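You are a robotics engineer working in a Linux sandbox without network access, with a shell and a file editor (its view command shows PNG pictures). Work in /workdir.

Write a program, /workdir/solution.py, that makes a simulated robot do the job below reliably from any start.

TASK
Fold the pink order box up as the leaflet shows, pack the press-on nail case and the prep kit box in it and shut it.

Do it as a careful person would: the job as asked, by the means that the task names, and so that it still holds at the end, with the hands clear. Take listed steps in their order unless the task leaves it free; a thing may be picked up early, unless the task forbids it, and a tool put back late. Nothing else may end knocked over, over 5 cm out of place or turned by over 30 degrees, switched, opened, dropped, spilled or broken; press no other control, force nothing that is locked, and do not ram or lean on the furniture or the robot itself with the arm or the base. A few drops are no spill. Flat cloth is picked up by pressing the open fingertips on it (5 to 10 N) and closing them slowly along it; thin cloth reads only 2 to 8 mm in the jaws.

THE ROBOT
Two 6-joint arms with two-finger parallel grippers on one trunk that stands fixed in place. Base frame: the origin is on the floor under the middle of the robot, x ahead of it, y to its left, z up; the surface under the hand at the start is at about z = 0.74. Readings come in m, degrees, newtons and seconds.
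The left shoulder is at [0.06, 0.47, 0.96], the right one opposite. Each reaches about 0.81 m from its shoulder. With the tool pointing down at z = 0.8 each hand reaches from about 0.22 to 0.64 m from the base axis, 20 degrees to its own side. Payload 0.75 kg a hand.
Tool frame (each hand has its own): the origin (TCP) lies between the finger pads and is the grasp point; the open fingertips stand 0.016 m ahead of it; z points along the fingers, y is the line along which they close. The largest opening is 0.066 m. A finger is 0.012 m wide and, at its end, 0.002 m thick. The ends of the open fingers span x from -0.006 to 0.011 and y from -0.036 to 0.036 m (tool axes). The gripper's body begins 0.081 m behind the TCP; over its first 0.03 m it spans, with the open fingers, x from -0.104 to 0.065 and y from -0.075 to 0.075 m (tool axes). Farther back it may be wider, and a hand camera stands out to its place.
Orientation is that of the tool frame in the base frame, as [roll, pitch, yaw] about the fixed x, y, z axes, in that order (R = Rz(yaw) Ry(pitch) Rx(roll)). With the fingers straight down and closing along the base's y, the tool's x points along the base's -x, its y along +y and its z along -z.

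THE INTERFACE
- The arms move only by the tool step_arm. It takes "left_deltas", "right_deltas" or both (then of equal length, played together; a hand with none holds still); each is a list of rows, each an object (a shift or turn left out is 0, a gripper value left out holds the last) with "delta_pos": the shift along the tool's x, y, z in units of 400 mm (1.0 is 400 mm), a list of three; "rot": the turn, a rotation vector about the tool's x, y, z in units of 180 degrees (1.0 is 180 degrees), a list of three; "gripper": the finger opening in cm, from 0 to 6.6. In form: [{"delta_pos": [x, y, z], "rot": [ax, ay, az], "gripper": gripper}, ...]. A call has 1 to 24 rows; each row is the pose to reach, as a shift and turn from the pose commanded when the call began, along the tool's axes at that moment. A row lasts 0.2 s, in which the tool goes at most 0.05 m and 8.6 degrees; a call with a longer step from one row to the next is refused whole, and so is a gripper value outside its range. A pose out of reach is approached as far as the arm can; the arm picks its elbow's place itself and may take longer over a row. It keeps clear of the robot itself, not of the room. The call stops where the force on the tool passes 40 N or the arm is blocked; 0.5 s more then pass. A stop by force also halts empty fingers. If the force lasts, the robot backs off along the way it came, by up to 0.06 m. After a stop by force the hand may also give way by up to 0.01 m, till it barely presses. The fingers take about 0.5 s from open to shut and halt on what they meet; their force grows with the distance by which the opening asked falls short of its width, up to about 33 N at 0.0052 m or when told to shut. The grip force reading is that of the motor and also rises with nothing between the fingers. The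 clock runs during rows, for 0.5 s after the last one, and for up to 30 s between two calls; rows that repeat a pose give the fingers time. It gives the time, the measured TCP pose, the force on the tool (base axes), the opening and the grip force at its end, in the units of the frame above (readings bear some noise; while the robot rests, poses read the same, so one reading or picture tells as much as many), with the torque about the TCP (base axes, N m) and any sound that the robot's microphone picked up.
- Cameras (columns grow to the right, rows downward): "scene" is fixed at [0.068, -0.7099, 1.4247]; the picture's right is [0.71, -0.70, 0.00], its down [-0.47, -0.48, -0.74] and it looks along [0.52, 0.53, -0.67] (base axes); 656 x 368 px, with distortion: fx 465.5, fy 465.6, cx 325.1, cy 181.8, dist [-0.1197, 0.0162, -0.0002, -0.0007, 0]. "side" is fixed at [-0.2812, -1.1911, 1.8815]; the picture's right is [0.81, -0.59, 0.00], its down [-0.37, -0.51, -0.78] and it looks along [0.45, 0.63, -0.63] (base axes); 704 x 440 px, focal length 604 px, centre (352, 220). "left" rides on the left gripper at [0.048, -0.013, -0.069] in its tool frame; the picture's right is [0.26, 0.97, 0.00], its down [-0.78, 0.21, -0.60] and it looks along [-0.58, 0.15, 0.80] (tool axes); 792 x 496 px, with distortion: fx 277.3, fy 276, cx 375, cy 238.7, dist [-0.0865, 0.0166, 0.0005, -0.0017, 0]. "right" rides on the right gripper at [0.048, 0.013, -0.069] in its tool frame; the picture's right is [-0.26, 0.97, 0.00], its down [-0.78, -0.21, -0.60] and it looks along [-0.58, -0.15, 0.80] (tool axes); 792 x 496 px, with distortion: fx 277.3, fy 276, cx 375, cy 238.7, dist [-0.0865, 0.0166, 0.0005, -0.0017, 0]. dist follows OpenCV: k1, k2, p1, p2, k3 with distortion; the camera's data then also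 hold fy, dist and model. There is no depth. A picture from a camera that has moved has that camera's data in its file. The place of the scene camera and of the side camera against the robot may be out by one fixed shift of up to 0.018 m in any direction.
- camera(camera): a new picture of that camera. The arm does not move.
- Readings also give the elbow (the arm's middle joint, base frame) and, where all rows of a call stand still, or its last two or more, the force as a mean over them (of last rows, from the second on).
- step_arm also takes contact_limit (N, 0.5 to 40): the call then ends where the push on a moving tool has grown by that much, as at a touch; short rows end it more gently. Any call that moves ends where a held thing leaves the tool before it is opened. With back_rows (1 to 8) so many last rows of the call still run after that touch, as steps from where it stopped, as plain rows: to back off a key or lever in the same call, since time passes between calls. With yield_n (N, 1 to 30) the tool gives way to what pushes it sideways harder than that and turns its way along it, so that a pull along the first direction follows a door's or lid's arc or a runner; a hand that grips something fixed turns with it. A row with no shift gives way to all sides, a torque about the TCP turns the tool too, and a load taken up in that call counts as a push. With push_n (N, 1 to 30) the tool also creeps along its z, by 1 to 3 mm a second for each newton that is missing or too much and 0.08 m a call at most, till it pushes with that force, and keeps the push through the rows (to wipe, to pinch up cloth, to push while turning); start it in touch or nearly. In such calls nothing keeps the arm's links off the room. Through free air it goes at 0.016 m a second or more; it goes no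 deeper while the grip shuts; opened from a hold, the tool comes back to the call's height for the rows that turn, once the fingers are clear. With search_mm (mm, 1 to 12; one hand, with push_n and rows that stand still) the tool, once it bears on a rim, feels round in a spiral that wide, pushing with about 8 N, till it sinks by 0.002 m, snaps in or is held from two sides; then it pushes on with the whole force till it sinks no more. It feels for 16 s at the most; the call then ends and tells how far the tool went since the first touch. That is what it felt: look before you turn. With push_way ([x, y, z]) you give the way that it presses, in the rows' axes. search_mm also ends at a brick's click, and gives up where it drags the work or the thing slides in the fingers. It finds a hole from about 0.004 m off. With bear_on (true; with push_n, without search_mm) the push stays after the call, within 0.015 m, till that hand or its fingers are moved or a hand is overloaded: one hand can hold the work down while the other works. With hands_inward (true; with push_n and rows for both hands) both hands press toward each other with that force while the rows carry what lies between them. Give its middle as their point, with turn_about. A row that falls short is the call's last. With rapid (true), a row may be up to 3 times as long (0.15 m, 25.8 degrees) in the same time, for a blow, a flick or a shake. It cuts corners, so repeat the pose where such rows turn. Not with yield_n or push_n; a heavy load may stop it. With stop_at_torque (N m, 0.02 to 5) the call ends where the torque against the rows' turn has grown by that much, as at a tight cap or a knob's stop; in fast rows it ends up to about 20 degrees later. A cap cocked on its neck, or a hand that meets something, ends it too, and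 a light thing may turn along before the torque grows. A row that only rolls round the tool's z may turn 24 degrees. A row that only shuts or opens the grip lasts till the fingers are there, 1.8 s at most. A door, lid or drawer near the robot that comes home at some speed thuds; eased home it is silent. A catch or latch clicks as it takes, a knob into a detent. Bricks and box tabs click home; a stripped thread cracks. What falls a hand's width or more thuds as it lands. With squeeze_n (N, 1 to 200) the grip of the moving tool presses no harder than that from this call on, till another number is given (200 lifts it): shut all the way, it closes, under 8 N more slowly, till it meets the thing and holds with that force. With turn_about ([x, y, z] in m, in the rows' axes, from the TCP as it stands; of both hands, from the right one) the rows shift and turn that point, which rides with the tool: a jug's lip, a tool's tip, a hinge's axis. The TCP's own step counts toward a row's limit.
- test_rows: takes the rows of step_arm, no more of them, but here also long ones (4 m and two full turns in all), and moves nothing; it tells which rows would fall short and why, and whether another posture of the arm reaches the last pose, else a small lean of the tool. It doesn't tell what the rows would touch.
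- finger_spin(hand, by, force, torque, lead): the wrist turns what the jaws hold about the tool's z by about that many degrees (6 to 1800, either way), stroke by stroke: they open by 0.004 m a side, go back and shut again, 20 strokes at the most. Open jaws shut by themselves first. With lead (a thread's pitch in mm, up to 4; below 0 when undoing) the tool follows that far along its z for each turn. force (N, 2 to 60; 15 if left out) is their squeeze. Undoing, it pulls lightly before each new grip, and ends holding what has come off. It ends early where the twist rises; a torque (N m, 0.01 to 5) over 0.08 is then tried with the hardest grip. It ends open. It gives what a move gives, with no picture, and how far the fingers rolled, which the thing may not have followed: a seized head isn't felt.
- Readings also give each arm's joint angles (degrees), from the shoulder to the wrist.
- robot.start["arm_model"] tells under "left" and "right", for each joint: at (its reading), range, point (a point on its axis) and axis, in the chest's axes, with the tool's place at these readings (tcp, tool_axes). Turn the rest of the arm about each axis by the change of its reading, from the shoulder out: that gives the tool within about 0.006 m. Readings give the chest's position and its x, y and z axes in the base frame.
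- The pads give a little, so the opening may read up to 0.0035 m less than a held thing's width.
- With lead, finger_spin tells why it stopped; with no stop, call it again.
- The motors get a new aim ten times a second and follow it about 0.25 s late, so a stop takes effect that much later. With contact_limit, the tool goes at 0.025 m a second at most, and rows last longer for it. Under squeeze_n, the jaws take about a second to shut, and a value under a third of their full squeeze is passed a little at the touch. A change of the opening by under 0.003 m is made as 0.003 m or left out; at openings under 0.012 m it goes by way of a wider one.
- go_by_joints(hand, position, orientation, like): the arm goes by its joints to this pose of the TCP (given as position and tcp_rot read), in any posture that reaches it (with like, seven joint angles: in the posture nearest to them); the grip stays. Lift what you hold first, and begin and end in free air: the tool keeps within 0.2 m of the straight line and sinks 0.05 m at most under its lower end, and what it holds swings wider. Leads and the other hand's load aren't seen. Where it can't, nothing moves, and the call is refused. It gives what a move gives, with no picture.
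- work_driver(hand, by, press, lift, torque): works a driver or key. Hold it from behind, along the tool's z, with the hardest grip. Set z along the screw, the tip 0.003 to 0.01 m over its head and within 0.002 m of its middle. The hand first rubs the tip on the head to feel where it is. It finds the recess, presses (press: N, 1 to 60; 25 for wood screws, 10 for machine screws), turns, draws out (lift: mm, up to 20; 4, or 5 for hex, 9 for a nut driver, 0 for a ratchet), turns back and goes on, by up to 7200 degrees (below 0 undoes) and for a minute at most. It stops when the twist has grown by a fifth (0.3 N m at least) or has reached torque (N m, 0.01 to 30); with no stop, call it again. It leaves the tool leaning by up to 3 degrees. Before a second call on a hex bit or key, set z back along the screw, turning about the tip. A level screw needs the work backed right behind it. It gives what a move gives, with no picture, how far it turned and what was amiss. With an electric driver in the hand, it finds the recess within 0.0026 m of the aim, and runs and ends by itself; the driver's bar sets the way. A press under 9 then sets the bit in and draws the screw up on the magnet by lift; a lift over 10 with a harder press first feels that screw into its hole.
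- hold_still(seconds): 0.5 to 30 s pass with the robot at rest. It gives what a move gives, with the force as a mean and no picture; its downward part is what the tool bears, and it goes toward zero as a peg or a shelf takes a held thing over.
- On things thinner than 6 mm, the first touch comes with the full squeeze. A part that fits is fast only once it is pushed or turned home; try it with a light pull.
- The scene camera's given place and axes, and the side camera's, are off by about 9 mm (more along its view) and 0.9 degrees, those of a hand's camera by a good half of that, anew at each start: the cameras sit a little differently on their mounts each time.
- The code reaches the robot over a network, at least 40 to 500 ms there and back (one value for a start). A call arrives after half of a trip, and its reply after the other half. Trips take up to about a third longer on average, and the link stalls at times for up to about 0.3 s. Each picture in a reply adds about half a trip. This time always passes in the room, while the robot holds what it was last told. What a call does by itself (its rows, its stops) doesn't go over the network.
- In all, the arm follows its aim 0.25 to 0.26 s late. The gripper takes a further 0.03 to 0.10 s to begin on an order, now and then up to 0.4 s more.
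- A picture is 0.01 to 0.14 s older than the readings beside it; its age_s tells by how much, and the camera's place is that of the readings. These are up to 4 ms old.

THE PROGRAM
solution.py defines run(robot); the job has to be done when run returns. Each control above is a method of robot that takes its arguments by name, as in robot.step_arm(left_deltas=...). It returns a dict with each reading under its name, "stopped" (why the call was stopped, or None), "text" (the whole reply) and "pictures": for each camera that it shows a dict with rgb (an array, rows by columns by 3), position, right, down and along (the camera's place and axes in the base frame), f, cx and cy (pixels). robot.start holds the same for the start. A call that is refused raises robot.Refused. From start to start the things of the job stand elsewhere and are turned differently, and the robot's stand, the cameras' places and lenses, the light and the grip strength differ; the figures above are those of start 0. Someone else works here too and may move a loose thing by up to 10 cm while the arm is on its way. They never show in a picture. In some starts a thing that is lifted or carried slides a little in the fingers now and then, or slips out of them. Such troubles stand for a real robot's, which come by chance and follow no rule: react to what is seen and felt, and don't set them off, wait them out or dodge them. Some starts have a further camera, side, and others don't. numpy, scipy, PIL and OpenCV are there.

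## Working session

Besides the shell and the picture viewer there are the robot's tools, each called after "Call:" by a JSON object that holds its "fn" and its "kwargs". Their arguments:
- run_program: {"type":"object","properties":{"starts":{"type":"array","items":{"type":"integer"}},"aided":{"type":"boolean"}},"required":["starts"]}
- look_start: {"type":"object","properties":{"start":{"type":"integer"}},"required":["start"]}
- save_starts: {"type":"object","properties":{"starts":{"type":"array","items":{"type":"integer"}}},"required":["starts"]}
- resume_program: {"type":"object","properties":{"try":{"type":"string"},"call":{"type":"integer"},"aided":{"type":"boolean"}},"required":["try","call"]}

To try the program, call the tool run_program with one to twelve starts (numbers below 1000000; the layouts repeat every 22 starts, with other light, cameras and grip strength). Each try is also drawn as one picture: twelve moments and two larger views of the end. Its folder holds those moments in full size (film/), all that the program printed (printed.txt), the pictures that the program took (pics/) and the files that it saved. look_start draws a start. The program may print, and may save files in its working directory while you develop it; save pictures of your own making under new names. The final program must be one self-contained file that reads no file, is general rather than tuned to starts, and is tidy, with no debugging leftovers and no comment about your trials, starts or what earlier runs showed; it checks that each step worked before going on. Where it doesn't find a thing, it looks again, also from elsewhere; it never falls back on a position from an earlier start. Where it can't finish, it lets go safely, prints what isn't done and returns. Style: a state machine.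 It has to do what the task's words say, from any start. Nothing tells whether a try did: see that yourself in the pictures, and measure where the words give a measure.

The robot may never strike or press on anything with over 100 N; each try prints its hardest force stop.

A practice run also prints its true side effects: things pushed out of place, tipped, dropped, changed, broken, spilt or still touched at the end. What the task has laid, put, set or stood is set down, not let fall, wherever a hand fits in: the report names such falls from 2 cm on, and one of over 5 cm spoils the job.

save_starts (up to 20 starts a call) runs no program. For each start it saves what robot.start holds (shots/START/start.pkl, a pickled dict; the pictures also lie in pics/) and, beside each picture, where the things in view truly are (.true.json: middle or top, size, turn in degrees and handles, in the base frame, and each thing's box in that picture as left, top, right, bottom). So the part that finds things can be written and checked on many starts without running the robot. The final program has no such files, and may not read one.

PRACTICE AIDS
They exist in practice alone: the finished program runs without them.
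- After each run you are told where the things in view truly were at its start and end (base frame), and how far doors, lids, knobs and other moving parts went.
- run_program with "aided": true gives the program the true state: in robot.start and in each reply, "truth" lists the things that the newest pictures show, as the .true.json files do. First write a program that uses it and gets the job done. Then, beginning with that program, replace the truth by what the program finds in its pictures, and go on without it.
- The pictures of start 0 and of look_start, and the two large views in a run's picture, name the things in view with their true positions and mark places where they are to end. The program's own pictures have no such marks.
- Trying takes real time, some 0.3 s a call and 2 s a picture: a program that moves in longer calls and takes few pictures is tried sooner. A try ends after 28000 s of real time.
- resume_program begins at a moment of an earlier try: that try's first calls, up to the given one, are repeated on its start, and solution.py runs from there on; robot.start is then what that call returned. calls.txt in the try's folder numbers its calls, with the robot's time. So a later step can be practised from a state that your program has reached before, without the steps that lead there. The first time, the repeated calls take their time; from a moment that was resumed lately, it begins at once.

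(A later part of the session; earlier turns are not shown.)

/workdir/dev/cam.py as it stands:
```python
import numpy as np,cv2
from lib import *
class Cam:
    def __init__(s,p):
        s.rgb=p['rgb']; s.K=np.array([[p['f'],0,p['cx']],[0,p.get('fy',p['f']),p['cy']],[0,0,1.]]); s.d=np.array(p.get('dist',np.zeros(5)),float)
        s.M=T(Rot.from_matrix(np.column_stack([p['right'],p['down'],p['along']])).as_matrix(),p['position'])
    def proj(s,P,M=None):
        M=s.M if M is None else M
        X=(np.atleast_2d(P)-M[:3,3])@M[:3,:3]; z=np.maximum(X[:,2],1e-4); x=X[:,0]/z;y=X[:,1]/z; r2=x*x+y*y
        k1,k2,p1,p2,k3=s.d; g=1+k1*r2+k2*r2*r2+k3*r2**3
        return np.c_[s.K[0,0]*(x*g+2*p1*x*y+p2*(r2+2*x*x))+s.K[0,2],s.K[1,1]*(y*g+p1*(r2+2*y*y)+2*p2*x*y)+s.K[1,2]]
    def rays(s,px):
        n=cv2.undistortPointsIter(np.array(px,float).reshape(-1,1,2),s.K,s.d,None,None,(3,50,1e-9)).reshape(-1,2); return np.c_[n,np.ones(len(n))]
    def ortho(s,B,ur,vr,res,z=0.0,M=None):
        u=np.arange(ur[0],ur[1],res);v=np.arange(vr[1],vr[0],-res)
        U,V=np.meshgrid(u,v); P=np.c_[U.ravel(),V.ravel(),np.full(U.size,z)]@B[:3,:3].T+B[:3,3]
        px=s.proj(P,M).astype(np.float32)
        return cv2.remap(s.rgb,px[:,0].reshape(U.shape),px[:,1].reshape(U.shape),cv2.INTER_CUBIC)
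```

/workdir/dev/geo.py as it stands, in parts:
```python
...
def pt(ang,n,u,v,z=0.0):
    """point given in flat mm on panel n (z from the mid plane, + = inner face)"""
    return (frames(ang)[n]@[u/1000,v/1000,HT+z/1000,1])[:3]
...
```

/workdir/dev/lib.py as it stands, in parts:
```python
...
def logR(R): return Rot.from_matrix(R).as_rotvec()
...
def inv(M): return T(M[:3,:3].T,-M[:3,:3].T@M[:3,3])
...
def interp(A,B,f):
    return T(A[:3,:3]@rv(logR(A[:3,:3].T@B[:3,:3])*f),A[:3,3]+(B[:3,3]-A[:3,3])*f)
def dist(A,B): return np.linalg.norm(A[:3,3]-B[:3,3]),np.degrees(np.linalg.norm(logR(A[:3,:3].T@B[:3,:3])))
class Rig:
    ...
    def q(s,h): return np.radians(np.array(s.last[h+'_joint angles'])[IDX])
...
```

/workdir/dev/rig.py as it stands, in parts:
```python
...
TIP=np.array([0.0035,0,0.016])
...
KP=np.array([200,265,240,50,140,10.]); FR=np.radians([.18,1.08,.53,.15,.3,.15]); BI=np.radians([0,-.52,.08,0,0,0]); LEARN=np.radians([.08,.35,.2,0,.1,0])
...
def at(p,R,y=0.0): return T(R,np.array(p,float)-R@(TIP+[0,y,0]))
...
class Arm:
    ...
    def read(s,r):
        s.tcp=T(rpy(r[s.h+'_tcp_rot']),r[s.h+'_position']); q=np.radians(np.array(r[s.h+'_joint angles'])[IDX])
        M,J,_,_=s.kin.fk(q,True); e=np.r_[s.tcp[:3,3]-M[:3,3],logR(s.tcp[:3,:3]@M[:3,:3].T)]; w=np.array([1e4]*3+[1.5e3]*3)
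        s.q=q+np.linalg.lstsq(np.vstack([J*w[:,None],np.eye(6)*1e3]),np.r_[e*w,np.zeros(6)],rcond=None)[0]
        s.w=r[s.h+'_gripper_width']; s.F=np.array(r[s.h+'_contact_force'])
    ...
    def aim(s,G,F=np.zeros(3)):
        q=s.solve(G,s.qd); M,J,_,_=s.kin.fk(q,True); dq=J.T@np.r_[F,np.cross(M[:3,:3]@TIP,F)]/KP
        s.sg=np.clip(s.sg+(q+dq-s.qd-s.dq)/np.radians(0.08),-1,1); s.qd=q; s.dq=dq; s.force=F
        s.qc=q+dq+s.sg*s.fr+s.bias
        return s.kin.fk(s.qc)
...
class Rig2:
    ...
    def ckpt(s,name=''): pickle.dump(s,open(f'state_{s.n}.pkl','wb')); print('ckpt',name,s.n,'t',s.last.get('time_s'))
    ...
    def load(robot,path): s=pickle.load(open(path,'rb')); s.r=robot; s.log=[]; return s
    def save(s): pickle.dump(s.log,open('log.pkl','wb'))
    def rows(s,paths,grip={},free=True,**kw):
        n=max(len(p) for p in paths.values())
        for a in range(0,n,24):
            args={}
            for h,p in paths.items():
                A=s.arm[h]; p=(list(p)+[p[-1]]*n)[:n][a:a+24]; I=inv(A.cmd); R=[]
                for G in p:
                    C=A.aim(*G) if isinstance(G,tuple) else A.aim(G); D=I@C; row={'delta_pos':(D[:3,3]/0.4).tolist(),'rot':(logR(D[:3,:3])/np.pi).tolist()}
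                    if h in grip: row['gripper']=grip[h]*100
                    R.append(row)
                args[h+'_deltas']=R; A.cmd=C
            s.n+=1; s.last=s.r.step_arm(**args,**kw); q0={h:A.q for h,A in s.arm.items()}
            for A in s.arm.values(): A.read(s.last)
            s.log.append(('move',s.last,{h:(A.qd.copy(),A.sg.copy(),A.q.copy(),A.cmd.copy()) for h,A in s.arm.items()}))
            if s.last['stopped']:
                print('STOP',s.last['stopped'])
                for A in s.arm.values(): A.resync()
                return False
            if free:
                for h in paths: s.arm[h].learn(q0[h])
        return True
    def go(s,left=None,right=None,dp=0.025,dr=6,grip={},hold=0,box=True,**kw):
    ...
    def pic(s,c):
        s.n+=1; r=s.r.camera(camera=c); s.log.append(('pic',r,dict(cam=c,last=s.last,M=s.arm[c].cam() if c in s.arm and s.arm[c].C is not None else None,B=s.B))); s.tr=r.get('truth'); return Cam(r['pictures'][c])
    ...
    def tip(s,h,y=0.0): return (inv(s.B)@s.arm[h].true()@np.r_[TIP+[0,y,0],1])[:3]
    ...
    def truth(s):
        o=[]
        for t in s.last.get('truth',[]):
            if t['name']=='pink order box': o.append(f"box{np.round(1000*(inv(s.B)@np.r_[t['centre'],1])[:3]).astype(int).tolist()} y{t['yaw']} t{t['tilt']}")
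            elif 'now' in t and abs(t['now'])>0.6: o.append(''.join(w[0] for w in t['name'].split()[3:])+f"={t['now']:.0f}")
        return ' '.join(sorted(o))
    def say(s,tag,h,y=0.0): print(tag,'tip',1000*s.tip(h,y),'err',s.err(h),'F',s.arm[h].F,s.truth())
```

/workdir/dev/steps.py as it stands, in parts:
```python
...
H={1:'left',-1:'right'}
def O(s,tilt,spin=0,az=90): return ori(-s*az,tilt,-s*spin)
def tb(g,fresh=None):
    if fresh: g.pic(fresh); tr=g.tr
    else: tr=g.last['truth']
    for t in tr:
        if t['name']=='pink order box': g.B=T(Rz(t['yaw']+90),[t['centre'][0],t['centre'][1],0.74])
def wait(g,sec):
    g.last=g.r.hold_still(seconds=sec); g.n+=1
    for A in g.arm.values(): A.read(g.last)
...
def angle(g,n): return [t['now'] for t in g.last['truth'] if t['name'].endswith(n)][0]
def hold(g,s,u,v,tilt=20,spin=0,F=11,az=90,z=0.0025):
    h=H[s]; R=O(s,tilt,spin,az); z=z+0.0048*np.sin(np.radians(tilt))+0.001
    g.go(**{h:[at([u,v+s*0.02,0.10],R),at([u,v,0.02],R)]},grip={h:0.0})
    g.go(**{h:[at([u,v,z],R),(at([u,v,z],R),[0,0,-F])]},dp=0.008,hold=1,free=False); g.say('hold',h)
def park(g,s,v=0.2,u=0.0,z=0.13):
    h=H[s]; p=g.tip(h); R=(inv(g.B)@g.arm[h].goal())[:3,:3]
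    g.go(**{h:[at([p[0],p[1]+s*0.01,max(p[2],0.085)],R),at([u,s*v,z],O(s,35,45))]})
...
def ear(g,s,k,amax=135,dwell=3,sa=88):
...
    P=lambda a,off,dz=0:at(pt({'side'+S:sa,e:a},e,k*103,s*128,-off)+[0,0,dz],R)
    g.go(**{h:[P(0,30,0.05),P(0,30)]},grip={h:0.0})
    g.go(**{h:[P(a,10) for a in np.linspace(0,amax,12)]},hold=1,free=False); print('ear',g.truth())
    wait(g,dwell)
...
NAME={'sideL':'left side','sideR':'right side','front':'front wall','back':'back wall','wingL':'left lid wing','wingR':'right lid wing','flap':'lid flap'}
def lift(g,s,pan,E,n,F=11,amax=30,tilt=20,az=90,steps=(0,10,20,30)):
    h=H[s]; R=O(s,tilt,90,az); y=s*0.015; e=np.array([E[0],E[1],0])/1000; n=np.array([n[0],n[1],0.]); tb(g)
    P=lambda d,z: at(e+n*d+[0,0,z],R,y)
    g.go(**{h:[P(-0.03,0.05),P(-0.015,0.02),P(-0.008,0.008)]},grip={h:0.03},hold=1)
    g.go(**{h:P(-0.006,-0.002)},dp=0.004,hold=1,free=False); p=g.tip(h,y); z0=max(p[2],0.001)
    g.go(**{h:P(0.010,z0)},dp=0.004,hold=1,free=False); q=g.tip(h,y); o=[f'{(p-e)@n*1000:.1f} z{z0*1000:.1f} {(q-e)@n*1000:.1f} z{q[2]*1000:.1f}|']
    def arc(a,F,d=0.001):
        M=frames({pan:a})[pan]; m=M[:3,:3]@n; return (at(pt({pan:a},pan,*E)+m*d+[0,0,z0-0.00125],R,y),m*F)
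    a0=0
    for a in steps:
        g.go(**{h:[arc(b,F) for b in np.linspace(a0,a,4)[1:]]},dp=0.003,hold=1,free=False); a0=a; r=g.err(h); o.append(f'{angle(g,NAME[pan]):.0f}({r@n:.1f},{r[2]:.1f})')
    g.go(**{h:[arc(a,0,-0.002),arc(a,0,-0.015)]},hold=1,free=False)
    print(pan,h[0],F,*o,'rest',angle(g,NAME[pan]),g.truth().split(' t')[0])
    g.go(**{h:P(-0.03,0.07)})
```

```bash
cd /workdir; python3 - <<'E'
s=open('dev/rig.py').read()
a=s.index("        n=max(len(p) for p in paths.values())"); b=s.index("            s.n+=1; s.last=s.r.step_arm")
s=s[:a]+'''        n=max(len(p) for p in paths.values()); C={h:[s.arm[h].cmd] for h in paths}
        for i in range(n):
            new={}
            for h,p in paths.items(): G=p[min(i,len(p)-1)]; new[h]=s.arm[h].aim(*G) if isinstance(G,tuple) else s.arm[h].aim(G)
            m=int(max(max(d/0.047,r/8.2) for d,r in(dist(C[h][-1],new[h]) for h in paths)))+1
            for h in paths: A=C[h][-1]; C[h]+=[interp(A,new[h],(j+1)/m) for j in range(m)]
        n=len(C[h])-1
        for a in range(0,n,24):
            args={}
            for h in paths:
                A=s.arm[h]; I=inv(A.cmd); R=[]
                for G in C[h][a+1:a+25]:
                    D=I@G; row={'delta_pos':(D[:3,3]/0.4).tolist(),'rot':(logR(D[:3,:3])/np.pi).tolist()}
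                    if h in grip: row['gripper']=grip[h]*100
                    R.append(row)
                args[h+'_deltas']=R; A.cmd=G
'''+s[b:]
s=s.replace("            if free:\n","            if free and a+24>=n:\n")
open('dev/rig.py','w').write(s)
s=open('dev/steps.py').read()
a=s.index('def lift(')
s=s[:a]+'''def lift(g,s,pan,E,n,p=0.010,amax=25,tilt=20,az=90):
    h=H[s]; R=O(s,tilt,90,az); y=s*0.015; e=np.array([E[0],E[1],0])/1000; n=np.array([n[0],n[1],0.]); tb(g); Z=np.array([0,0,1.])
    P=lambda d,z: at(e+n*d+[0,0,z],R,y)
    g.go(**{h:[P(-0.03,0.07),P(-0.015,0.02),P(-0.008,0.008)]},grip={h:0.03},hold=1)
    g.go(**{h:P(-0.007,-0.002)},dp=0.004,hold=1,free=False); q=g.tip(h,y); z0=max(q[2],0.001); o=[f'{(q-e)@n*1000:.1f} z{z0*1000:.1f}']
    g.go(**{h:P(p,z0)},dp=0.004,hold=1,free=False); q=g.tip(h,y); o+=[f'{(q-e)@n*1000:.1f} z{q[2]*1000:.1f}|']
    arc=lambda a:pt({pan:a},pan,*E)+Z*(z0-0.00125)
    lead=0.003
    for a in (amax*0.45,amax*0.8,amax):
        g.go(**{h:at(arc(a)+n*p+Z*lead,R,y)},dp=0.004,hold=1,free=False); r=g.tip(h,y)-arc(a); lead=np.clip(lead-r[2],0,0.02); o.append(f'{angle(g,NAME[pan]):.0f}({r@n*1000:.1f},{r[2]*1000:.1f})')
    g.go(**{h:[at(arc(amax)-n*0.003,R,y),at(arc(amax)-n*0.015,R,y)]},dp=0.006,free=False)
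    print(pan,h[0],*o,'rest',angle(g,NAME[pan]),g.truth().split(' t')[0])
    return z0
def over(g,s,pan,u,v0,L,z0,amax=138,dwell=20,az=90):
    h=H[s]; y=s*0.015; r0=L-0.012
    def arc(a,r,t): a=np.radians(a); return at([u,s*(v0+r*np.cos(a)),z0+r*np.sin(a)],O(s,t,90,az),y)
    g.go(**{h:[arc(12,L+.012,28),arc(1.5,L+.008,32)]},hold=1)
    g.go(**{h:[arc(*k) for k in((1.5,L,32),(3,L-.007,32),(12,r0+.002,32),(25,r0+.001,32),(37,r0,32),(50,r0,32),(62,r0,34))]},dp=0.006,hold=1,free=False); g.say('under',h,y)
    if angle(g,NAME[pan])<30 and g.r: return
    g.go(**{h:[arc(a,r0,t) for a,t in zip(np.linspace(70,amax,8),np.linspace(35,45,8))]},hold=1,free=False); g.say('over',h,y)
    wait(g,dwell)
    g.go(**{h:[arc(a,r0,45) for a in np.linspace(amax,55,6)]+[arc(45,0.09,45)]},hold=1,free=False); print('rest',g.truth()); g.ang[pan]=88
def side(g,s,**k):
    S='L' if s>0 else 'R'; g.skip=('side'+S,'fear'+S,'bear'+S); z0=lift(g,s,'side'+S,(0,144*s),(0,-s)); over(g,s,'side'+S,0,0.0855,0.0585,z0,**k); g.skip=()
'''
open('dev/steps.py','w').write(s)
E
cat > solution.py <<'E'
import sys; sys.path.insert(0,'/workdir/dev')
from steps import *
def run(robot):
    g=Rig2.load(robot,'/workdir/runs/006_start16/state_21.pkl'); g.ang={}
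    try:
        g.pic('side')
        hold(g,1,0,0.035,30,F=13); side(g,-1); park(g,1); tb(g)
        hold(g,-1,0,-0.016,20,150,F=13); side(g,1); tb(g); g.pic('side'); g.ckpt('sides')
        ear(g,1,-1); ear(g,1,1); park(g,1); g.pic('side')
    finally: g.save()
E
python3 dev/dry.py
```

```text
(no output)
```

Call:
{"fn": "resume_program", "kwargs": {"try": "runs/006_start16", "call": 21, "aided": true}}

```text
start 16: the program ran to its end; ended at 155 s after 38 calls; force stops 0; side effects: order box is still touched; picture: runs/021_start16/film.png
truly, at the start (base frame, m): pink order box middle [0.321, -0.055, 0.741], turned -88.0 degrees; press-on nail case middle [0.287, 0.24, 0.754], turned -87.0 degrees; pink order box inside top [0.323, -0.055, 0.743], turned -88.0 degrees; prep kit box middle [0.361, 0.24, 0.754], turned -95.0 degrees; pink order box back wall middle [0.416, -0.052, 0.741], turned to -0.0 degrees (shut 90.0, open 0.0); pink order box right side middle [0.325, -0.17, 0.741], turned to -0.0 degrees (shut 90.0, open 0.0); pink order box right back ear middle [0.417, -0.167, 0.741], turned to 0.0 degrees (shut 90.0, open 0.0); pink order box front wall middle [0.226, -0.058, 0.741], turned to -0.0 degrees (shut 90.0, open 0.0); pink order box right front ear middle [0.232, -0.173, 0.741], turned to -0.0 degrees (shut 90.0, open 0.0); pink order box left side middle [0.317, 0.06, 0.741], turned to -0.0 degrees (shut 90.0, open 0.0); pink order box wall top middle [0.194, -0.059, 0.741], turned to -0.0 degrees (shut 90.0, open 0.0); pink order box left back ear middle [0.41, 0.063, 0.741], turned to 0.0 degrees (shut 90.0, open 0.0); pink order box lid middle [0.506, -0.049, 0.741], turned to -0.0 degrees (shut 90.0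, open 0.0); pink order box inner wall middle [0.162, -0.06, 0.741], turned to -0.0 degrees (shut 90.0, open 0.0); pink order box left front ear middle [0.225, 0.057, 0.741], turned to -0.0 degrees (shut 90.0, open 0.0); pink order box right lid wing middle [0.512, -0.152, 0.741], turned to 0.0 degrees (shut 90.0, open 0.0)
truly, at the end (base frame, m): pink order box middle [0.317, -0.051, 0.741], turned -88.0 degrees; press-on nail case middle [0.287, 0.24, 0.754], turned -87.0 degrees; pink order box inside top [0.319, -0.051, 0.743], turned -88.0 degrees; prep kit box middle [0.361, 0.24, 0.754], turned -95.0 degrees; pink order box right side middle [0.32, -0.141, 0.77], turned to 83.2 degrees (shut 90.0, open 0.0); pink order box back wall middle [0.413, -0.048, 0.741], turned to 0.0 degrees (shut 90.0, open 0.0); pink order box front wall middle [0.222, -0.054, 0.742], turned to 0.0 degrees (shut 90.0, open 0.0); pink order box right back ear middle [0.413, -0.138, 0.77], turned to -0.4 degrees (shut 90.0, open 0.0); pink order box right front ear middle [0.228, -0.144, 0.77], turned to -0.4 degrees (shut 90.0, open 0.0); pink order box wall top middle [0.19, -0.055, 0.742], turned to -0.0 degrees (shut 90.0, open 0.0); pink order box left side middle [0.314, 0.064, 0.742], turned to 0.1 degrees (shut 90.0, open 0.0); pink order box inner wall middle [0.159, -0.056, 0.742], turned to -0.0 degrees (shut 90.0, open 0.0); pink order box left back ear middle [0.406, 0.067, 0.742], turned to 0.0 degrees (shut 90.0, open 0.0); pink order box left front ear middle [0.221, 0.061, 0.742], turned to 0.0 degrees (shut 90.0, open 0.0); pink order box lid middle [0.503, -0.046, 0.741], turned to -0.0 degrees (shut 90.0, open 0.0); order board middle [0.325, 0.24, 0.743],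 turned -90.0 degrees
truly, parts that move: pink order box back wall turns from 90 (shut) to 0 (open) degrees: -0 at the start, -0 to -0 on the way, 0 at the end; pink order box right side turns from 90 (shut) to 0 (open) degrees: -0 at the start, -0 to 140 on the way, 83.2 at the end; pink order box right back ear turns from 90 (shut) to 0 (open) degrees: 0 at the start, -10.8 to 0 on the way, -0.4 at the end; pink order box front wall turns from 90 (shut) to 0 (open) degrees: -0 at the start, -0 to -0 on the way, 0 at the end; pink order box right front ear turns from 90 (shut) to 0 (open) degrees: -0 at the start, -10.8 to -0 on the way, -0.4 at the end; pink order box left side turns from 90 (shut) to 0 (open) degrees: -0 at the start, -0 to 7.2 on the way, 0.1 at the end; pink order box wall top turns from 90 (shut) to 0 (open) degrees: -0 at the start, -0 to -0 on the way, -0 at the end; pink order box left back ear turns from 90 (shut) to 0 (open) degrees: 0 at the start, 0 to 0 on the way, 0 at the end
hold tip [ 0.4 34.8  6.7] err [ 0.4 -0.2  0.8] F [ 3.4 -7.4 16.4] box[0, 0, 1] y-88.0 t0
sideR r -4.4 z2.3 1.5 z2.4| 11(1.3,-0.4) 22(1.9,1.2) 26(1.6,0.2) rest 7.5 box[0, 1, 1] y-88.0
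under tip [   1.  -108.6   43.2] err [ 1.  -1.3 -0.2] F [ 1.2 -3.4 -7.7] box[0, 1, 1] y-88.0 t0 rs=64
over tip [  2.1 -51.4  35.3] err [ 2.1 -0.5  1.9] F [ -7.4 -10.7   8.4] box[0, 1, 1] y-88.0 t0 rbe=-8 rfe=-8 rs=139
rest box[0, 1, 1] y-88.0 t0 rs=83
hold tip [  0.2 -15.2   6.2] err [0.2 0.8 1.1] F [ 6.9  9.1 15.9] box[0, 0, 1] y-88.0 t0 rs=83
sideL l -6.1 z2.1 2.1 z2.4| 7(1.4,-4.1) 0(8.1,4.7) 0(7.1,1.0) rest 0.0 box[0, -1, 1] y-88.0
under tip [ -2.7 108.7  41.1] err [-2.8  1.3 -2.2] F [-0.4  0.7 -3.9] box[0, -2, 1] y-88.0 t0 rs=83
ckpt sides 49 t 122.5
ear box[0, 0, 1] y-88.0 t0 rs=83
 rest box[0, 0, 1] y-88.0 t0 rs=83
ear box[0, 0, 1] y-88.0 t0 rs=83
 rest box[-1, 0, 1] y-88.0 t0 rs=83
```

```bash
cd /workdir; sed -i 's/def lift(g,s,pan,E,n,p=0.010/def lift(g,s,pan,E,n,p=0.012/; s/g.go(\*\*{h:P(p,z0)},dp=0.004/g.go(**{h:P(0.010,z0)},dp=0.004/; s/+n\*p+Z\*lead,R,y)},dp=0.004/+n*p+Z*lead,R,y)},dp=0.0017/' dev/steps.py; cat > solution.py <<'E'
import sys; sys.path.insert(0,'/workdir/dev')
from steps import *
def run(robot):
    g=Rig2.load(robot,'/workdir/runs/021_start16/state_49.pkl')
    try:
        side(g,1,dwell=28); tb(g); g.pic('side'); g.ckpt('sides')
        if angle(g,'left side')<60: return
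        ear(g,1,-1); ear(g,1,1); park(g,1); g.pic('side'); g.ckpt('lears')
    finally: g.save()
E
```

```text
(no output)
```

Call:
{"fn": "resume_program", "kwargs": {"try": "runs/021_start16", "call": 49, "aided": true}}

```text
start 16: the program ran to its end; ended at 145 s after 10 calls; force stops 0; side effects: order box is still touched; picture: runs/022_start16/film.png
truly, at the start (base frame, m): pink order box middle [0.321, -0.055, 0.741], turned -88.0 degrees; press-on nail case middle [0.287, 0.24, 0.754], turned -87.0 degrees; pink order box inside top [0.323, -0.055, 0.743], turned -88.0 degrees; prep kit box middle [0.361, 0.24, 0.754], turned -95.0 degrees; pink order box back wall middle [0.416, -0.052, 0.741], turned to -0.0 degrees (shut 90.0, open 0.0); pink order box right side middle [0.325, -0.17, 0.741], turned to -0.0 degrees (shut 90.0, open 0.0); pink order box right back ear middle [0.417, -0.167, 0.741], turned to 0.0 degrees (shut 90.0, open 0.0); pink order box front wall middle [0.226, -0.058, 0.741], turned to -0.0 degrees (shut 90.0, open 0.0); pink order box right front ear middle [0.232, -0.173, 0.741], turned to -0.0 degrees (shut 90.0, open 0.0); pink order box left side middle [0.317, 0.06, 0.741], turned to -0.0 degrees (shut 90.0, open 0.0); pink order box wall top middle [0.194, -0.059, 0.741], turned to -0.0 degrees (shut 90.0, open 0.0); pink order box left back ear middle [0.41, 0.063, 0.741], turned to 0.0 degrees (shut 90.0, open 0.0); pink order box lid middle [0.506, -0.049, 0.741], turned to -0.0 degrees (shut 90.0, open 0.0); pink order box inner wall middle [0.162, -0.06, 0.741], turned to -0.0 degrees (shut 90.0, open 0.0); pink order box left front ear middle [0.225, 0.057, 0.741], turned to -0.0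 degrees (shut 90.0, open 0.0); pink order box right lid wing middle [0.512, -0.152, 0.741], turned to 0.0 degrees (shut 90.0, open 0.0)
truly, at the end (base frame, m): pink order box middle [0.318, -0.052, 0.741], turned -88.0 degrees; press-on nail case middle [0.287, 0.24, 0.754], turned -87.0 degrees; pink order box inside top [0.319, -0.052, 0.743], turned -88.0 degrees; prep kit box middle [0.361, 0.24, 0.754], turned -95.0 degrees; pink order box left side middle [0.314, 0.063, 0.742], turned to 0.7 degrees (shut 90.0, open 0.0); pink order box right side middle [0.32, -0.142, 0.77], turned to 83.2 degrees (shut 90.0, open 0.0); pink order box back wall middle [0.413, -0.049, 0.742], turned to 0.0 degrees (shut 90.0, open 0.0); pink order box front wall middle [0.222, -0.055, 0.742], turned to 0.1 degrees (shut 90.0, open 0.0); pink order box left back ear middle [0.407, 0.065, 0.742], turned to 0.0 degrees (shut 90.0, open 0.0); pink order box left front ear middle [0.222, 0.06, 0.742], turned to 0.0 degrees (shut 90.0, open 0.0); pink order box right back ear middle [0.413, -0.14, 0.77], turned to -0.4 degrees (shut 90.0, open 0.0); pink order box right front ear middle [0.228, -0.145, 0.77], turned to -0.4 degrees (shut 90.0, open 0.0); pink order box wall top middle [0.191, -0.056, 0.742], turned to -0.0 degrees (shut 90.0, open 0.0); pink order box inner wall middle [0.159, -0.057, 0.742], turned to -0.0 degrees (shut 90.0, open 0.0); pink order box lid middle [0.503, -0.047, 0.742], turned to -0.0 degrees (shut 90.0, open 0.0); order board middle [0.325, 0.24, 0.743], turned -90.0 degrees
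truly, parts that move: pink order box back wall turns from 90 (shut) to 0 (open) degrees: -0 at the start, -0 to -0 on the way, 0 at the end; pink order box right side turns from 90 (shut) to 0 (open) degrees: -0 at the start, -0 to 140 on the way, 83.2 at the end; pink order box right back ear turns from 90 (shut) to 0 (open) degrees: 0 at the start, -10.8 to 0 on the way, -0.4 at the end; pink order box front wall turns from 90 (shut) to 0 (open) degrees: -0 at the start, -0 to 0.1 on the way, 0.1 at the end; pink order box right front ear turns from 90 (shut) to 0 (open) degrees: -0 at the start, -10.8 to -0 on the way, -0.4 at the end; pink order box left side turns from 90 (shut) to 0 (open) degrees: -0 at the start, -0 to 7.2 on the way, 0.7 at the end; pink order box wall top turns from 90 (shut) to 0 (open) degrees: -0 at the start, -0 to -0 on the way, -0 at the end; pink order box left back ear turns from 90 (shut) to 0 (open) degrees: 0 at the start, 0 to 0 on the way, 0 at the end
sideL l -7.1 z2.2 1.7 z2.4| 5(0.7,-6.7) 0(9.2,7.0) 0(11.0,1.4) rest 0.0 box[0, 0, 1] y-88.0
under tip [ -2.5 108.7  41.4] err [-2.5  1.4 -2. ] F [-1.4  1.4 -4.5] box[0, -1, 1] y-88.0 t0 ls=1 rs=83
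ckpt sides 59 t 144.4
```

```bash
cd /workdir; cat > solution.py <<'E'
import sys; sys.path.insert(0,'/workdir/dev')
from steps import *
def run(robot):
    g=Rig2.load(robot,'/workdir/runs/021_start16/state_49.pkl')
    try:
        s=1;h='left'; R=O(s,20,90); y=s*0.015; e=np.array([0,0.144,0]); n=np.array([0,-1.,0]); tb(g); A=g.arm[h]
        P=lambda d,z: at(e+n*d+[0,0,z],R,y)
        g.go(**{h:[P(-0.03,0.07),P(-0.015,0.02),P(-0.008,0.008)]},grip={h:0.03},hold=1)
        g.go(**{h:P(-0.007,-0.002)},dp=0.004,hold=1,free=False); z0=g.tip(h,y)[2]
        M,J,_,_=A.kin.fk(A.q,True); Jt=J[:3]+np.cross(J[3:].T,M[:3,:3]@TIP).T; print('C',(Jt@np.diag(1/KP)@Jt.T*1000).round(2).tolist(),np.degrees(A.fr),np.degrees(A.bias))
        g.go(**{h:P(0.010,z0)},dp=0.004,hold=1,free=False); g.pic(h)
        for z in np.arange(4,31,2.5)/1000:
            g.go(**{h:P(0.011,z0+z)},hold=1,free=False); a=angle(g,'left side'); t=g.tip(h,y)
            print(round(z*1000),a,1000*(t-e-[0,0,z0]),'slip',round(1000*(t[2]-z0)-57.5*np.sin(np.radians(a)),1),A.F,np.degrees(A.qd-A.q)[[0,1,2,4]].round(2).tolist(),g.truth().split(' t')[0])
            if abs(z-0.014)<1e-4: g.pic(h)
    finally: g.save()
E
```

```text
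(no output)
```

Call:
{"fn": "resume_program", "kwargs": {"try": "runs/021_start16", "call": 49, "aided": true}}

```text
start 16: the program ran to its end; ended at 144 s after 16 calls; force stops 0; side effects: order box is still touched; picture: runs/023_start16/film.png
truly, at the start (base frame, m): pink order box middle [0.321, -0.055, 0.741], turned -88.0 degrees; press-on nail case middle [0.287, 0.24, 0.754], turned -87.0 degrees; pink order box inside top [0.323, -0.055, 0.743], turned -88.0 degrees; prep kit box middle [0.361, 0.24, 0.754], turned -95.0 degrees; pink order box back wall middle [0.416, -0.052, 0.741], turned to -0.0 degrees (shut 90.0, open 0.0); pink order box right side middle [0.325, -0.17, 0.741], turned to -0.0 degrees (shut 90.0, open 0.0); pink order box right back ear middle [0.417, -0.167, 0.741], turned to 0.0 degrees (shut 90.0, open 0.0); pink order box front wall middle [0.226, -0.058, 0.741], turned to -0.0 degrees (shut 90.0, open 0.0); pink order box right front ear middle [0.232, -0.173, 0.741], turned to -0.0 degrees (shut 90.0, open 0.0); pink order box left side middle [0.317, 0.06, 0.741], turned to -0.0 degrees (shut 90.0, open 0.0); pink order box wall top middle [0.194, -0.059, 0.741], turned to -0.0 degrees (shut 90.0, open 0.0); pink order box left back ear middle [0.41, 0.063, 0.741], turned to 0.0 degrees (shut 90.0, open 0.0); pink order box lid middle [0.506, -0.049, 0.741], turned to -0.0 degrees (shut 90.0, open 0.0); pink order box inner wall middle [0.162, -0.06, 0.741], turned to -0.0 degrees (shut 90.0, open 0.0); pink order box left front ear middle [0.225, 0.057, 0.741], turned to -0.0 degrees (shut 90.0, open 0.0); pink order box right lid wing middle [0.512, -0.152, 0.741], turned to 0.0 degrees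 (shut 90.0, open 0.0)
truly, at the end (base frame, m): pink order box middle [0.318, -0.051, 0.741], turned -88.0 degrees; press-on nail case middle [0.287, 0.24, 0.754], turned -87.0 degrees; pink order box inside top [0.319, -0.051, 0.743], turned -88.0 degrees; prep kit box middle [0.361, 0.24, 0.754], turned -95.0 degrees; pink order box left side middle [0.314, 0.064, 0.742], turned to 0.0 degrees (shut 90.0, open 0.0); pink order box right side middle [0.32, -0.141, 0.77], turned to 83.2 degrees (shut 90.0, open 0.0); pink order box back wall middle [0.413, -0.049, 0.741], turned to 0.0 degrees (shut 90.0, open 0.0); pink order box front wall middle [0.222, -0.054, 0.742], turned to 0.0 degrees (shut 90.0, open 0.0); pink order box left back ear middle [0.407, 0.066, 0.742], turned to 0.0 degrees (shut 90.0, open 0.0); pink order box left front ear middle [0.221, 0.061, 0.742], turned to 0.0 degrees (shut 90.0, open 0.0); pink order box right back ear middle [0.413, -0.139, 0.77], turned to -0.4 degrees (shut 90.0, open 0.0); pink order box right front ear middle [0.228, -0.144, 0.77], turned to -0.4 degrees (shut 90.0, open 0.0); pink order box wall top middle [0.19, -0.055, 0.742], turned to -0.0 degrees (shut 90.0, open 0.0); pink order box inner wall middle [0.159, -0.056, 0.742], turned to -0.0 degrees (shut 90.0, open 0.0); order board middle [0.325, 0.24, 0.743], turned -90.0 degrees; pink order box lid middle [0.503, -0.046, 0.741], turned to -0.0 degrees (shut 90.0, open 0.0)
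truly, parts that move: pink order box back wall turns from 90 (shut) to 0 (open) degrees: -0 at the start, -0 to -0 on the way, 0 at the end; pink order box right side turns from 90 (shut) to 0 (open) degrees: -0 at the start, -0 to 83.2 on the way, 83.2 at the end; pink order box right back ear turns from 90 (shut) to 0 (open) degrees: 0 at the start, -0.4 to 0 on the way, -0.4 at the end; pink order box front wall turns from 90 (shut) to 0 (open) degrees: -0 at the start, -0 to -0 on the way, 0 at the end; pink order box right front ear turns from 90 (shut) to 0 (open) degrees: -0 at the start, -0.4 to -0 on the way, -0.4 at the end; pink order box left side turns from 90 (shut) to 0 (open) degrees: -0 at the start, -0 to 10.8 on the way, 0 at the end; pink order box wall top turns from 90 (shut) to 0 (open) degrees: -0 at the start, -0 to -0 on the way, -0 at the end; pink order box left back ear turns from 90 (shut) to 0 (open) degrees: 0 at the start, 0 to 0 on the way, 0 at the end
C [[1.42, -0.04, 0.52], [-0.04, 1.12, -0.71], [0.52, -0.71, 1.06]] [0.2 1.  0.5 0.1 0.3 0.1] [-0.  -0.4  0.1  0.   0.   0. ]
4 0.5 [ 0.9 -1.7  0.4] slip -0.1 [-3.7 12.8 -4.1] [0.63, -0.08, -0.47, -0.81] box[0, 0, 1] y-88.0
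6 0.7 [ 0.9 -1.7  0.6] slip -0.1 [-3.7 11.4 -3.6] [0.62, -0.41, -0.42, -0.6] box[0, 0, 1] y-88.0
9 0.7 [ 1.  -1.5  0.5] slip -0.2 [-1.   8.9 -6.2] [0.64, -0.76, -0.43, -0.29] box[0, 0, 1] y-88.0
12 3.4 [ 0.7 -1.5  3. ] slip -0.4 [-0.9  8.5 -6.4] [0.6, -0.75, -0.45, -0.31] box[0, 0, 1] y-88.0
14 5.2 [ 0.9 -1.7  4.8] slip -0.4 [-0.5  9.7 -5.7] [0.61, -0.86, -0.39, -0.25] box[0, 0, 1] y-88.0
16 8.3 [ 0.7 -1.8  8. ] slip -0.3 [ 0.7  9.5 -7.2] [0.61, -0.78, -0.36, -0.42] box[0, 0, 1] y-88.0
19 10.8 [ 0.7 -2.2 10.5] slip -0.3 [ 0.3  5.6 -7.7] [0.61, -0.8, -0.35, -0.38] box[0, 0, 1] y-88.0
22 0.0 [-1.3 -8.6 19.1] slip 19.1 [-0.6  1.7 -4.6] [-0.01, -0.2, -0.1, -0.32] box[0, 0, 1] y-88.0
24 0.0 [ -1.1 -10.1  22.4] slip 22.4 [ 0.3  0.6 -6.1] [-0.06, -0.15, -0.06, -0.09] box[0, 0, 1] y-88.0
26 0.0 [ -1.1 -10.8  25.3] slip 25.3 [ 1.3 -0.8 -4.1] [-0.08, -0.13, -0.04, -0.02] box[0, 0, 1] y-88.0
29 0.0 [ -1.5 -10.3  27.7] slip 27.7 [ 0.3  0.9 -5. ] [-0.07, -0.12, -0.05, -0.18] box[0, 0, 1] y-88.0
```

```bash
cd /workdir; ls; ls dev; ls runs; cat solution.py; cat dev/steps.py
```

```text
dev
pics
runs
shots
solution.py
start0
v.png
v2.png
__pycache__
an1.py
an2.py
an3.py
an4.py
blank.py
cam.py
dry.py
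fing.py
geo.py
geo_fit.py
lib.py
mont.py
o1.py
o10.py
o11.py
o2.py
o3.py
o4.py
o5.py
o6.py
o7.py
o8.py
o9.py
p1.py
rig.py
steps.py
true_poses.npy
003_start0
004_start8
005_start16
006_start16
007_start16
008_start16
009_start16
010_start16
011_start16
012_start16
013_start16
014_start16
015_start16
016_start16
017_start16
018_start16
019_start16
020_start16
021_start16
022_start16
023_start16
import sys; sys.path.insert(0,'/workdir/dev')
from steps import *
def run(robot):
    g=Rig2.load(robot,'/workdir/runs/021_start16/state_49.pkl')
    try:
        s=1;h='left'; R=O(s,20,90); y=s*0.015; e=np.array([0,0.144,0]); n=np.array([0,-1.,0]); tb(g); A=g.arm[h]
        P=lambda d,z: at(e+n*d+[0,0,z],R,y)
        g.go(**{h:[P(-0.03,0.07),P(-0.015,0.02),P(-0.008,0.008)]},grip={h:0.03},hold=1)
        g.go(**{h:P(-0.007,-0.002)},dp=0.004,hold=1,free=False); z0=g.tip(h,y)[2]
        M,J,_,_=A.kin.fk(A.q,True); Jt=J[:3]+np.cross(J[3:].T,M[:3,:3]@TIP).T; print('C',(Jt@np.diag(1/KP)@Jt.T*1000).round(2).tolist(),np.degrees(A.fr),np.degrees(A.bias))
        g.go(**{h:P(0.010,z0)},dp=0.004,hold=1,free=False); g.pic(h)
        for z in np.arange(4,31,2.5)/1000:
            g.go(**{h:P(0.011,z0+z)},hold=1,free=False); a=angle(g,'left side'); t=g.tip(h,y)
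            print(round(z*1000),a,1000*(t-e-[0,0,z0]),'slip',round(1000*(t[2]-z0)-57.5*np.sin(np.radians(a)),1),A.F,np.degrees(A.qd-A.q)[[0,1,2,4]].round(2).tolist(),g.truth().split(' t')[0])
            if abs(z-0.014)<1e-4: g.pic(h)
    finally: g.save()
from rig import *
from geo import pt,frames
H={1:'left',-1:'right'}
def O(s,tilt,spin=0,az=90): return ori(-s*az,tilt,-s*spin)
def tb(g,fresh=None):
    if fresh: g.pic(fresh); tr=g.tr
    else: tr=g.last['truth']
    for t in tr:
        if t['name']=='pink order box': g.B=T(Rz(t['yaw']+90),[t['centre'][0],t['centre'][1],0.74])
def wait(g,sec):
    g.last=g.r.hold_still(seconds=sec); g.n+=1
    for A in g.arm.values(): A.read(g.last)
def up(g,h,dz=0.06,dv=0.0,**kw):
    G=inv(g.B)@g.arm[h].goal(); g.go(**{h:T(None,[0,dv,dz])@G},**kw)
def angle(g,n): return [t['now'] for t in g.last['truth'] if t['name'].endswith(n)][0]
def hold(g,s,u,v,tilt=20,spin=0,F=11,az=90,z=0.0025):
    h=H[s]; R=O(s,tilt,spin,az); z=z+0.0048*np.sin(np.radians(tilt))+0.001
    g.go(**{h:[at([u,v+s*0.02,0.10],R),at([u,v,0.02],R)]},grip={h:0.0})
    g.go(**{h:[at([u,v,z],R),(at([u,v,z],R),[0,0,-F])]},dp=0.008,hold=1,free=False); g.say('hold',h)
def park(g,s,v=0.2,u=0.0,z=0.13):
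    h=H[s]; p=g.tip(h); R=(inv(g.B)@g.arm[h].goal())[:3,:3]
    g.go(**{h:[at([p[0],p[1]+s*0.01,max(p[2],0.085)],R),at([u,s*v,z],O(s,35,45))]})
def shift(g,h,d): return T(None,d)@inv(g.B)@g.arm[h].goal()
def bite(g,s,E,n,tilt=20,az=90,F=8):
    """lower fingertip against the cut edge at E (n: inward)"""
    h=H[s]; R=O(s,tilt,90,az); y=s*0.015; E=np.array([E[0],E[1],0]); n=np.array([n[0],n[1],0])
    P=lambda d,z: at(E+n*d+[0,0,z],R,y)
    g.go(**{h:[P(-0.03,0.08),P(-0.015,0.02),P(-0.007,0.008)]},grip={h:0.03},hold=1)
    g.go(**{h:P(-0.005,-0.002)},dp=0.004,hold=1,free=False); p=g.tip(h,y); z0=max(p[2],0.001)
    g.go(**{h:P(0.009,z0)},dp=0.004,hold=1,free=False); q=g.tip(h,y); d=(q-E)@n
    print('bite',h,'down',((p-E)@n*1000).round(1),round(z0*1000,1),'then',(d*1000).round(1),(q[2]*1000).round(1),g.truth())
    return R,y,z0
def side(g,s,amax=138,dwell=20):
    h=H[s]; S='side'+('L' if s>0 else 'R'); g.skip=(S,'fear'+S[-1],'bear'+S[-1]); tb(g); R,y,z0=bite(g,s,(0,s*0.144),(0,-s))
    def arc(a,r,t,F=0): a=np.radians(a); d=np.array([0,s*np.cos(a),np.sin(a)]); return (at([0,s*0.0865,z0]+r*d,O(s,t,90),y),-F*d)
    g.go(**{h:[arc(a,0.0565,20,6.5) for a in np.arange(3,34,5)]},hold=1,free=False); g.say('lift',h,y)
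    g.go(**{h:[arc(33,0.058,20),arc(30,0.07,22),arc(12,0.07,28),arc(2.5,0.064,32)]},hold=1,free=False); print('drop',g.truth())
    g.go(**{h:[arc(*k) for k in((3,.056,32),(5,.05,32),(14,.047,32),(25,.046,32),(37,.045,32),(50,.045,32),(62,.045,34))]},hold=1,free=False); g.say('under',h,y)
    if angle(g,h+' side')<30 and g.r: raise SystemExit
    g.go(**{h:[arc(a,0.045,t) for a,t in zip(np.linspace(70,amax,8),np.linspace(35,45,8))]},hold=1,free=False); g.say('over',h,y)
    wait(g,dwell)
    g.go(**{h:[arc(a,0.045,45) for a in np.linspace(amax,55,6)]+[arc(45,0.09,45)]},hold=1,free=False); print('rest',g.truth()); g.ang[S]=88; g.skip=()
def ear(g,s,k,amax=135,dwell=3,sa=88):
    h=H[s]; S='L' if s>0 else 'R'; e=('f' if k<0 else 'b')+'ear'+S; R=O(s,22,25*k); g.skip=(e,)
    P=lambda a,off,dz=0:at(pt({'side'+S:sa,e:a},e,k*103,s*128,-off)+[0,0,dz],R)
    g.go(**{h:[P(0,30,0.05),P(0,30)]},grip={h:0.0})
    g.go(**{h:[P(a,10) for a in np.linspace(0,amax,12)]},hold=1,free=False); print('ear',g.truth())
    wait(g,dwell)
    g.go(**{h:[P(a,10) for a in np.linspace(amax,55,6)]+[P(45,12,0.05)]},free=False); print(' rest',g.truth()); g.ang[e]=80; g.skip=()
NAME={'sideL':'left side','sideR':'right side','front':'front wall','back':'back wall','wingL':'left lid wing','wingR':'right lid wing','flap':'lid flap'}
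def lift(g,s,pan,E,n,p=0.012,amax=25,tilt=20,az=90):
    h=H[s]; R=O(s,tilt,90,az); y=s*0.015; e=np.array([E[0],E[1],0])/1000; n=np.array([n[0],n[1],0.]); tb(g); Z=np.array([0,0,1.])
    P=lambda d,z: at(e+n*d+[0,0,z],R,y)
    g.go(**{h:[P(-0.03,0.07),P(-0.015,0.02),P(-0.008,0.008)]},grip={h:0.03},hold=1)
    g.go(**{h:P(-0.007,-0.002)},dp=0.004,hold=1,free=False); q=g.tip(h,y); z0=max(q[2],0.001); o=[f'{(q-e)@n*1000:.1f} z{z0*1000:.1f}']
    g.go(**{h:P(0.010,z0)},dp=0.004,hold=1,free=False); q=g.tip(h,y); o+=[f'{(q-e)@n*1000:.1f} z{q[2]*1000:.1f}|']
    arc=lambda a:pt({pan:a},pan,*E)+Z*(z0-0.00125)
    lead=0.003
    for a in (amax*0.45,amax*0.8,amax):
        g.go(**{h:at(arc(a)+n*p+Z*lead,R,y)},dp=0.0017,hold=1,free=False); r=g.tip(h,y)-arc(a); lead=np.clip(lead-r[2],0,0.02); o.append(f'{angle(g,NAME[pan]):.0f}({r@n*1000:.1f},{r[2]*1000:.1f})')
    g.go(**{h:[at(arc(amax)-n*0.003,R,y),at(arc(amax)-n*0.015,R,y)]},dp=0.006,free=False)
    print(pan,h[0],*o,'rest',angle(g,NAME[pan]),g.truth().split(' t')[0])
    return z0
def over(g,s,pan,u,v0,L,z0,amax=138,dwell=20,az=90):
    h=H[s]; y=s*0.015; r0=L-0.012
    def arc(a,r,t): a=np.radians(a); return at([u,s*(v0+r*np.cos(a)),z0+r*np.sin(a)],O(s,t,90,az),y)
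    g.go(**{h:[arc(12,L+.012,28),arc(1.5,L+.008,32)]},hold=1)
    g.go(**{h:[arc(*k) for k in((1.5,L,32),(3,L-.007,32),(12,r0+.002,32),(25,r0+.001,32),(37,r0,32),(50,r0,32),(62,r0,34))]},dp=0.006,hold=1,free=False); g.say('under',h,y)
    if angle(g,NAME[pan])<30 and g.r: return
    g.go(**{h:[arc(a,r0,t) for a,t in zip(np.linspace(70,amax,8),np.linspace(35,45,8))]},hold=1,free=False); g.say('over',h,y)
    wait(g,dwell)
    g.go(**{h:[arc(a,r0,45) for a in np.linspace(amax,55,6)]+[arc(45,0.09,45)]},hold=1,free=False); print('rest',g.truth()); g.ang[pan]=88
def side(g,s,**k):
    S='L' if s>0 else 'R'; g.skip=('side'+S,'fear'+S,'bear'+S); z0=lift(g,s,'side'+S,(0,144*s),(0,-s)); over(g,s,'side'+S,0,0.0855,0.0585,z0,**k); g.skip=()
```

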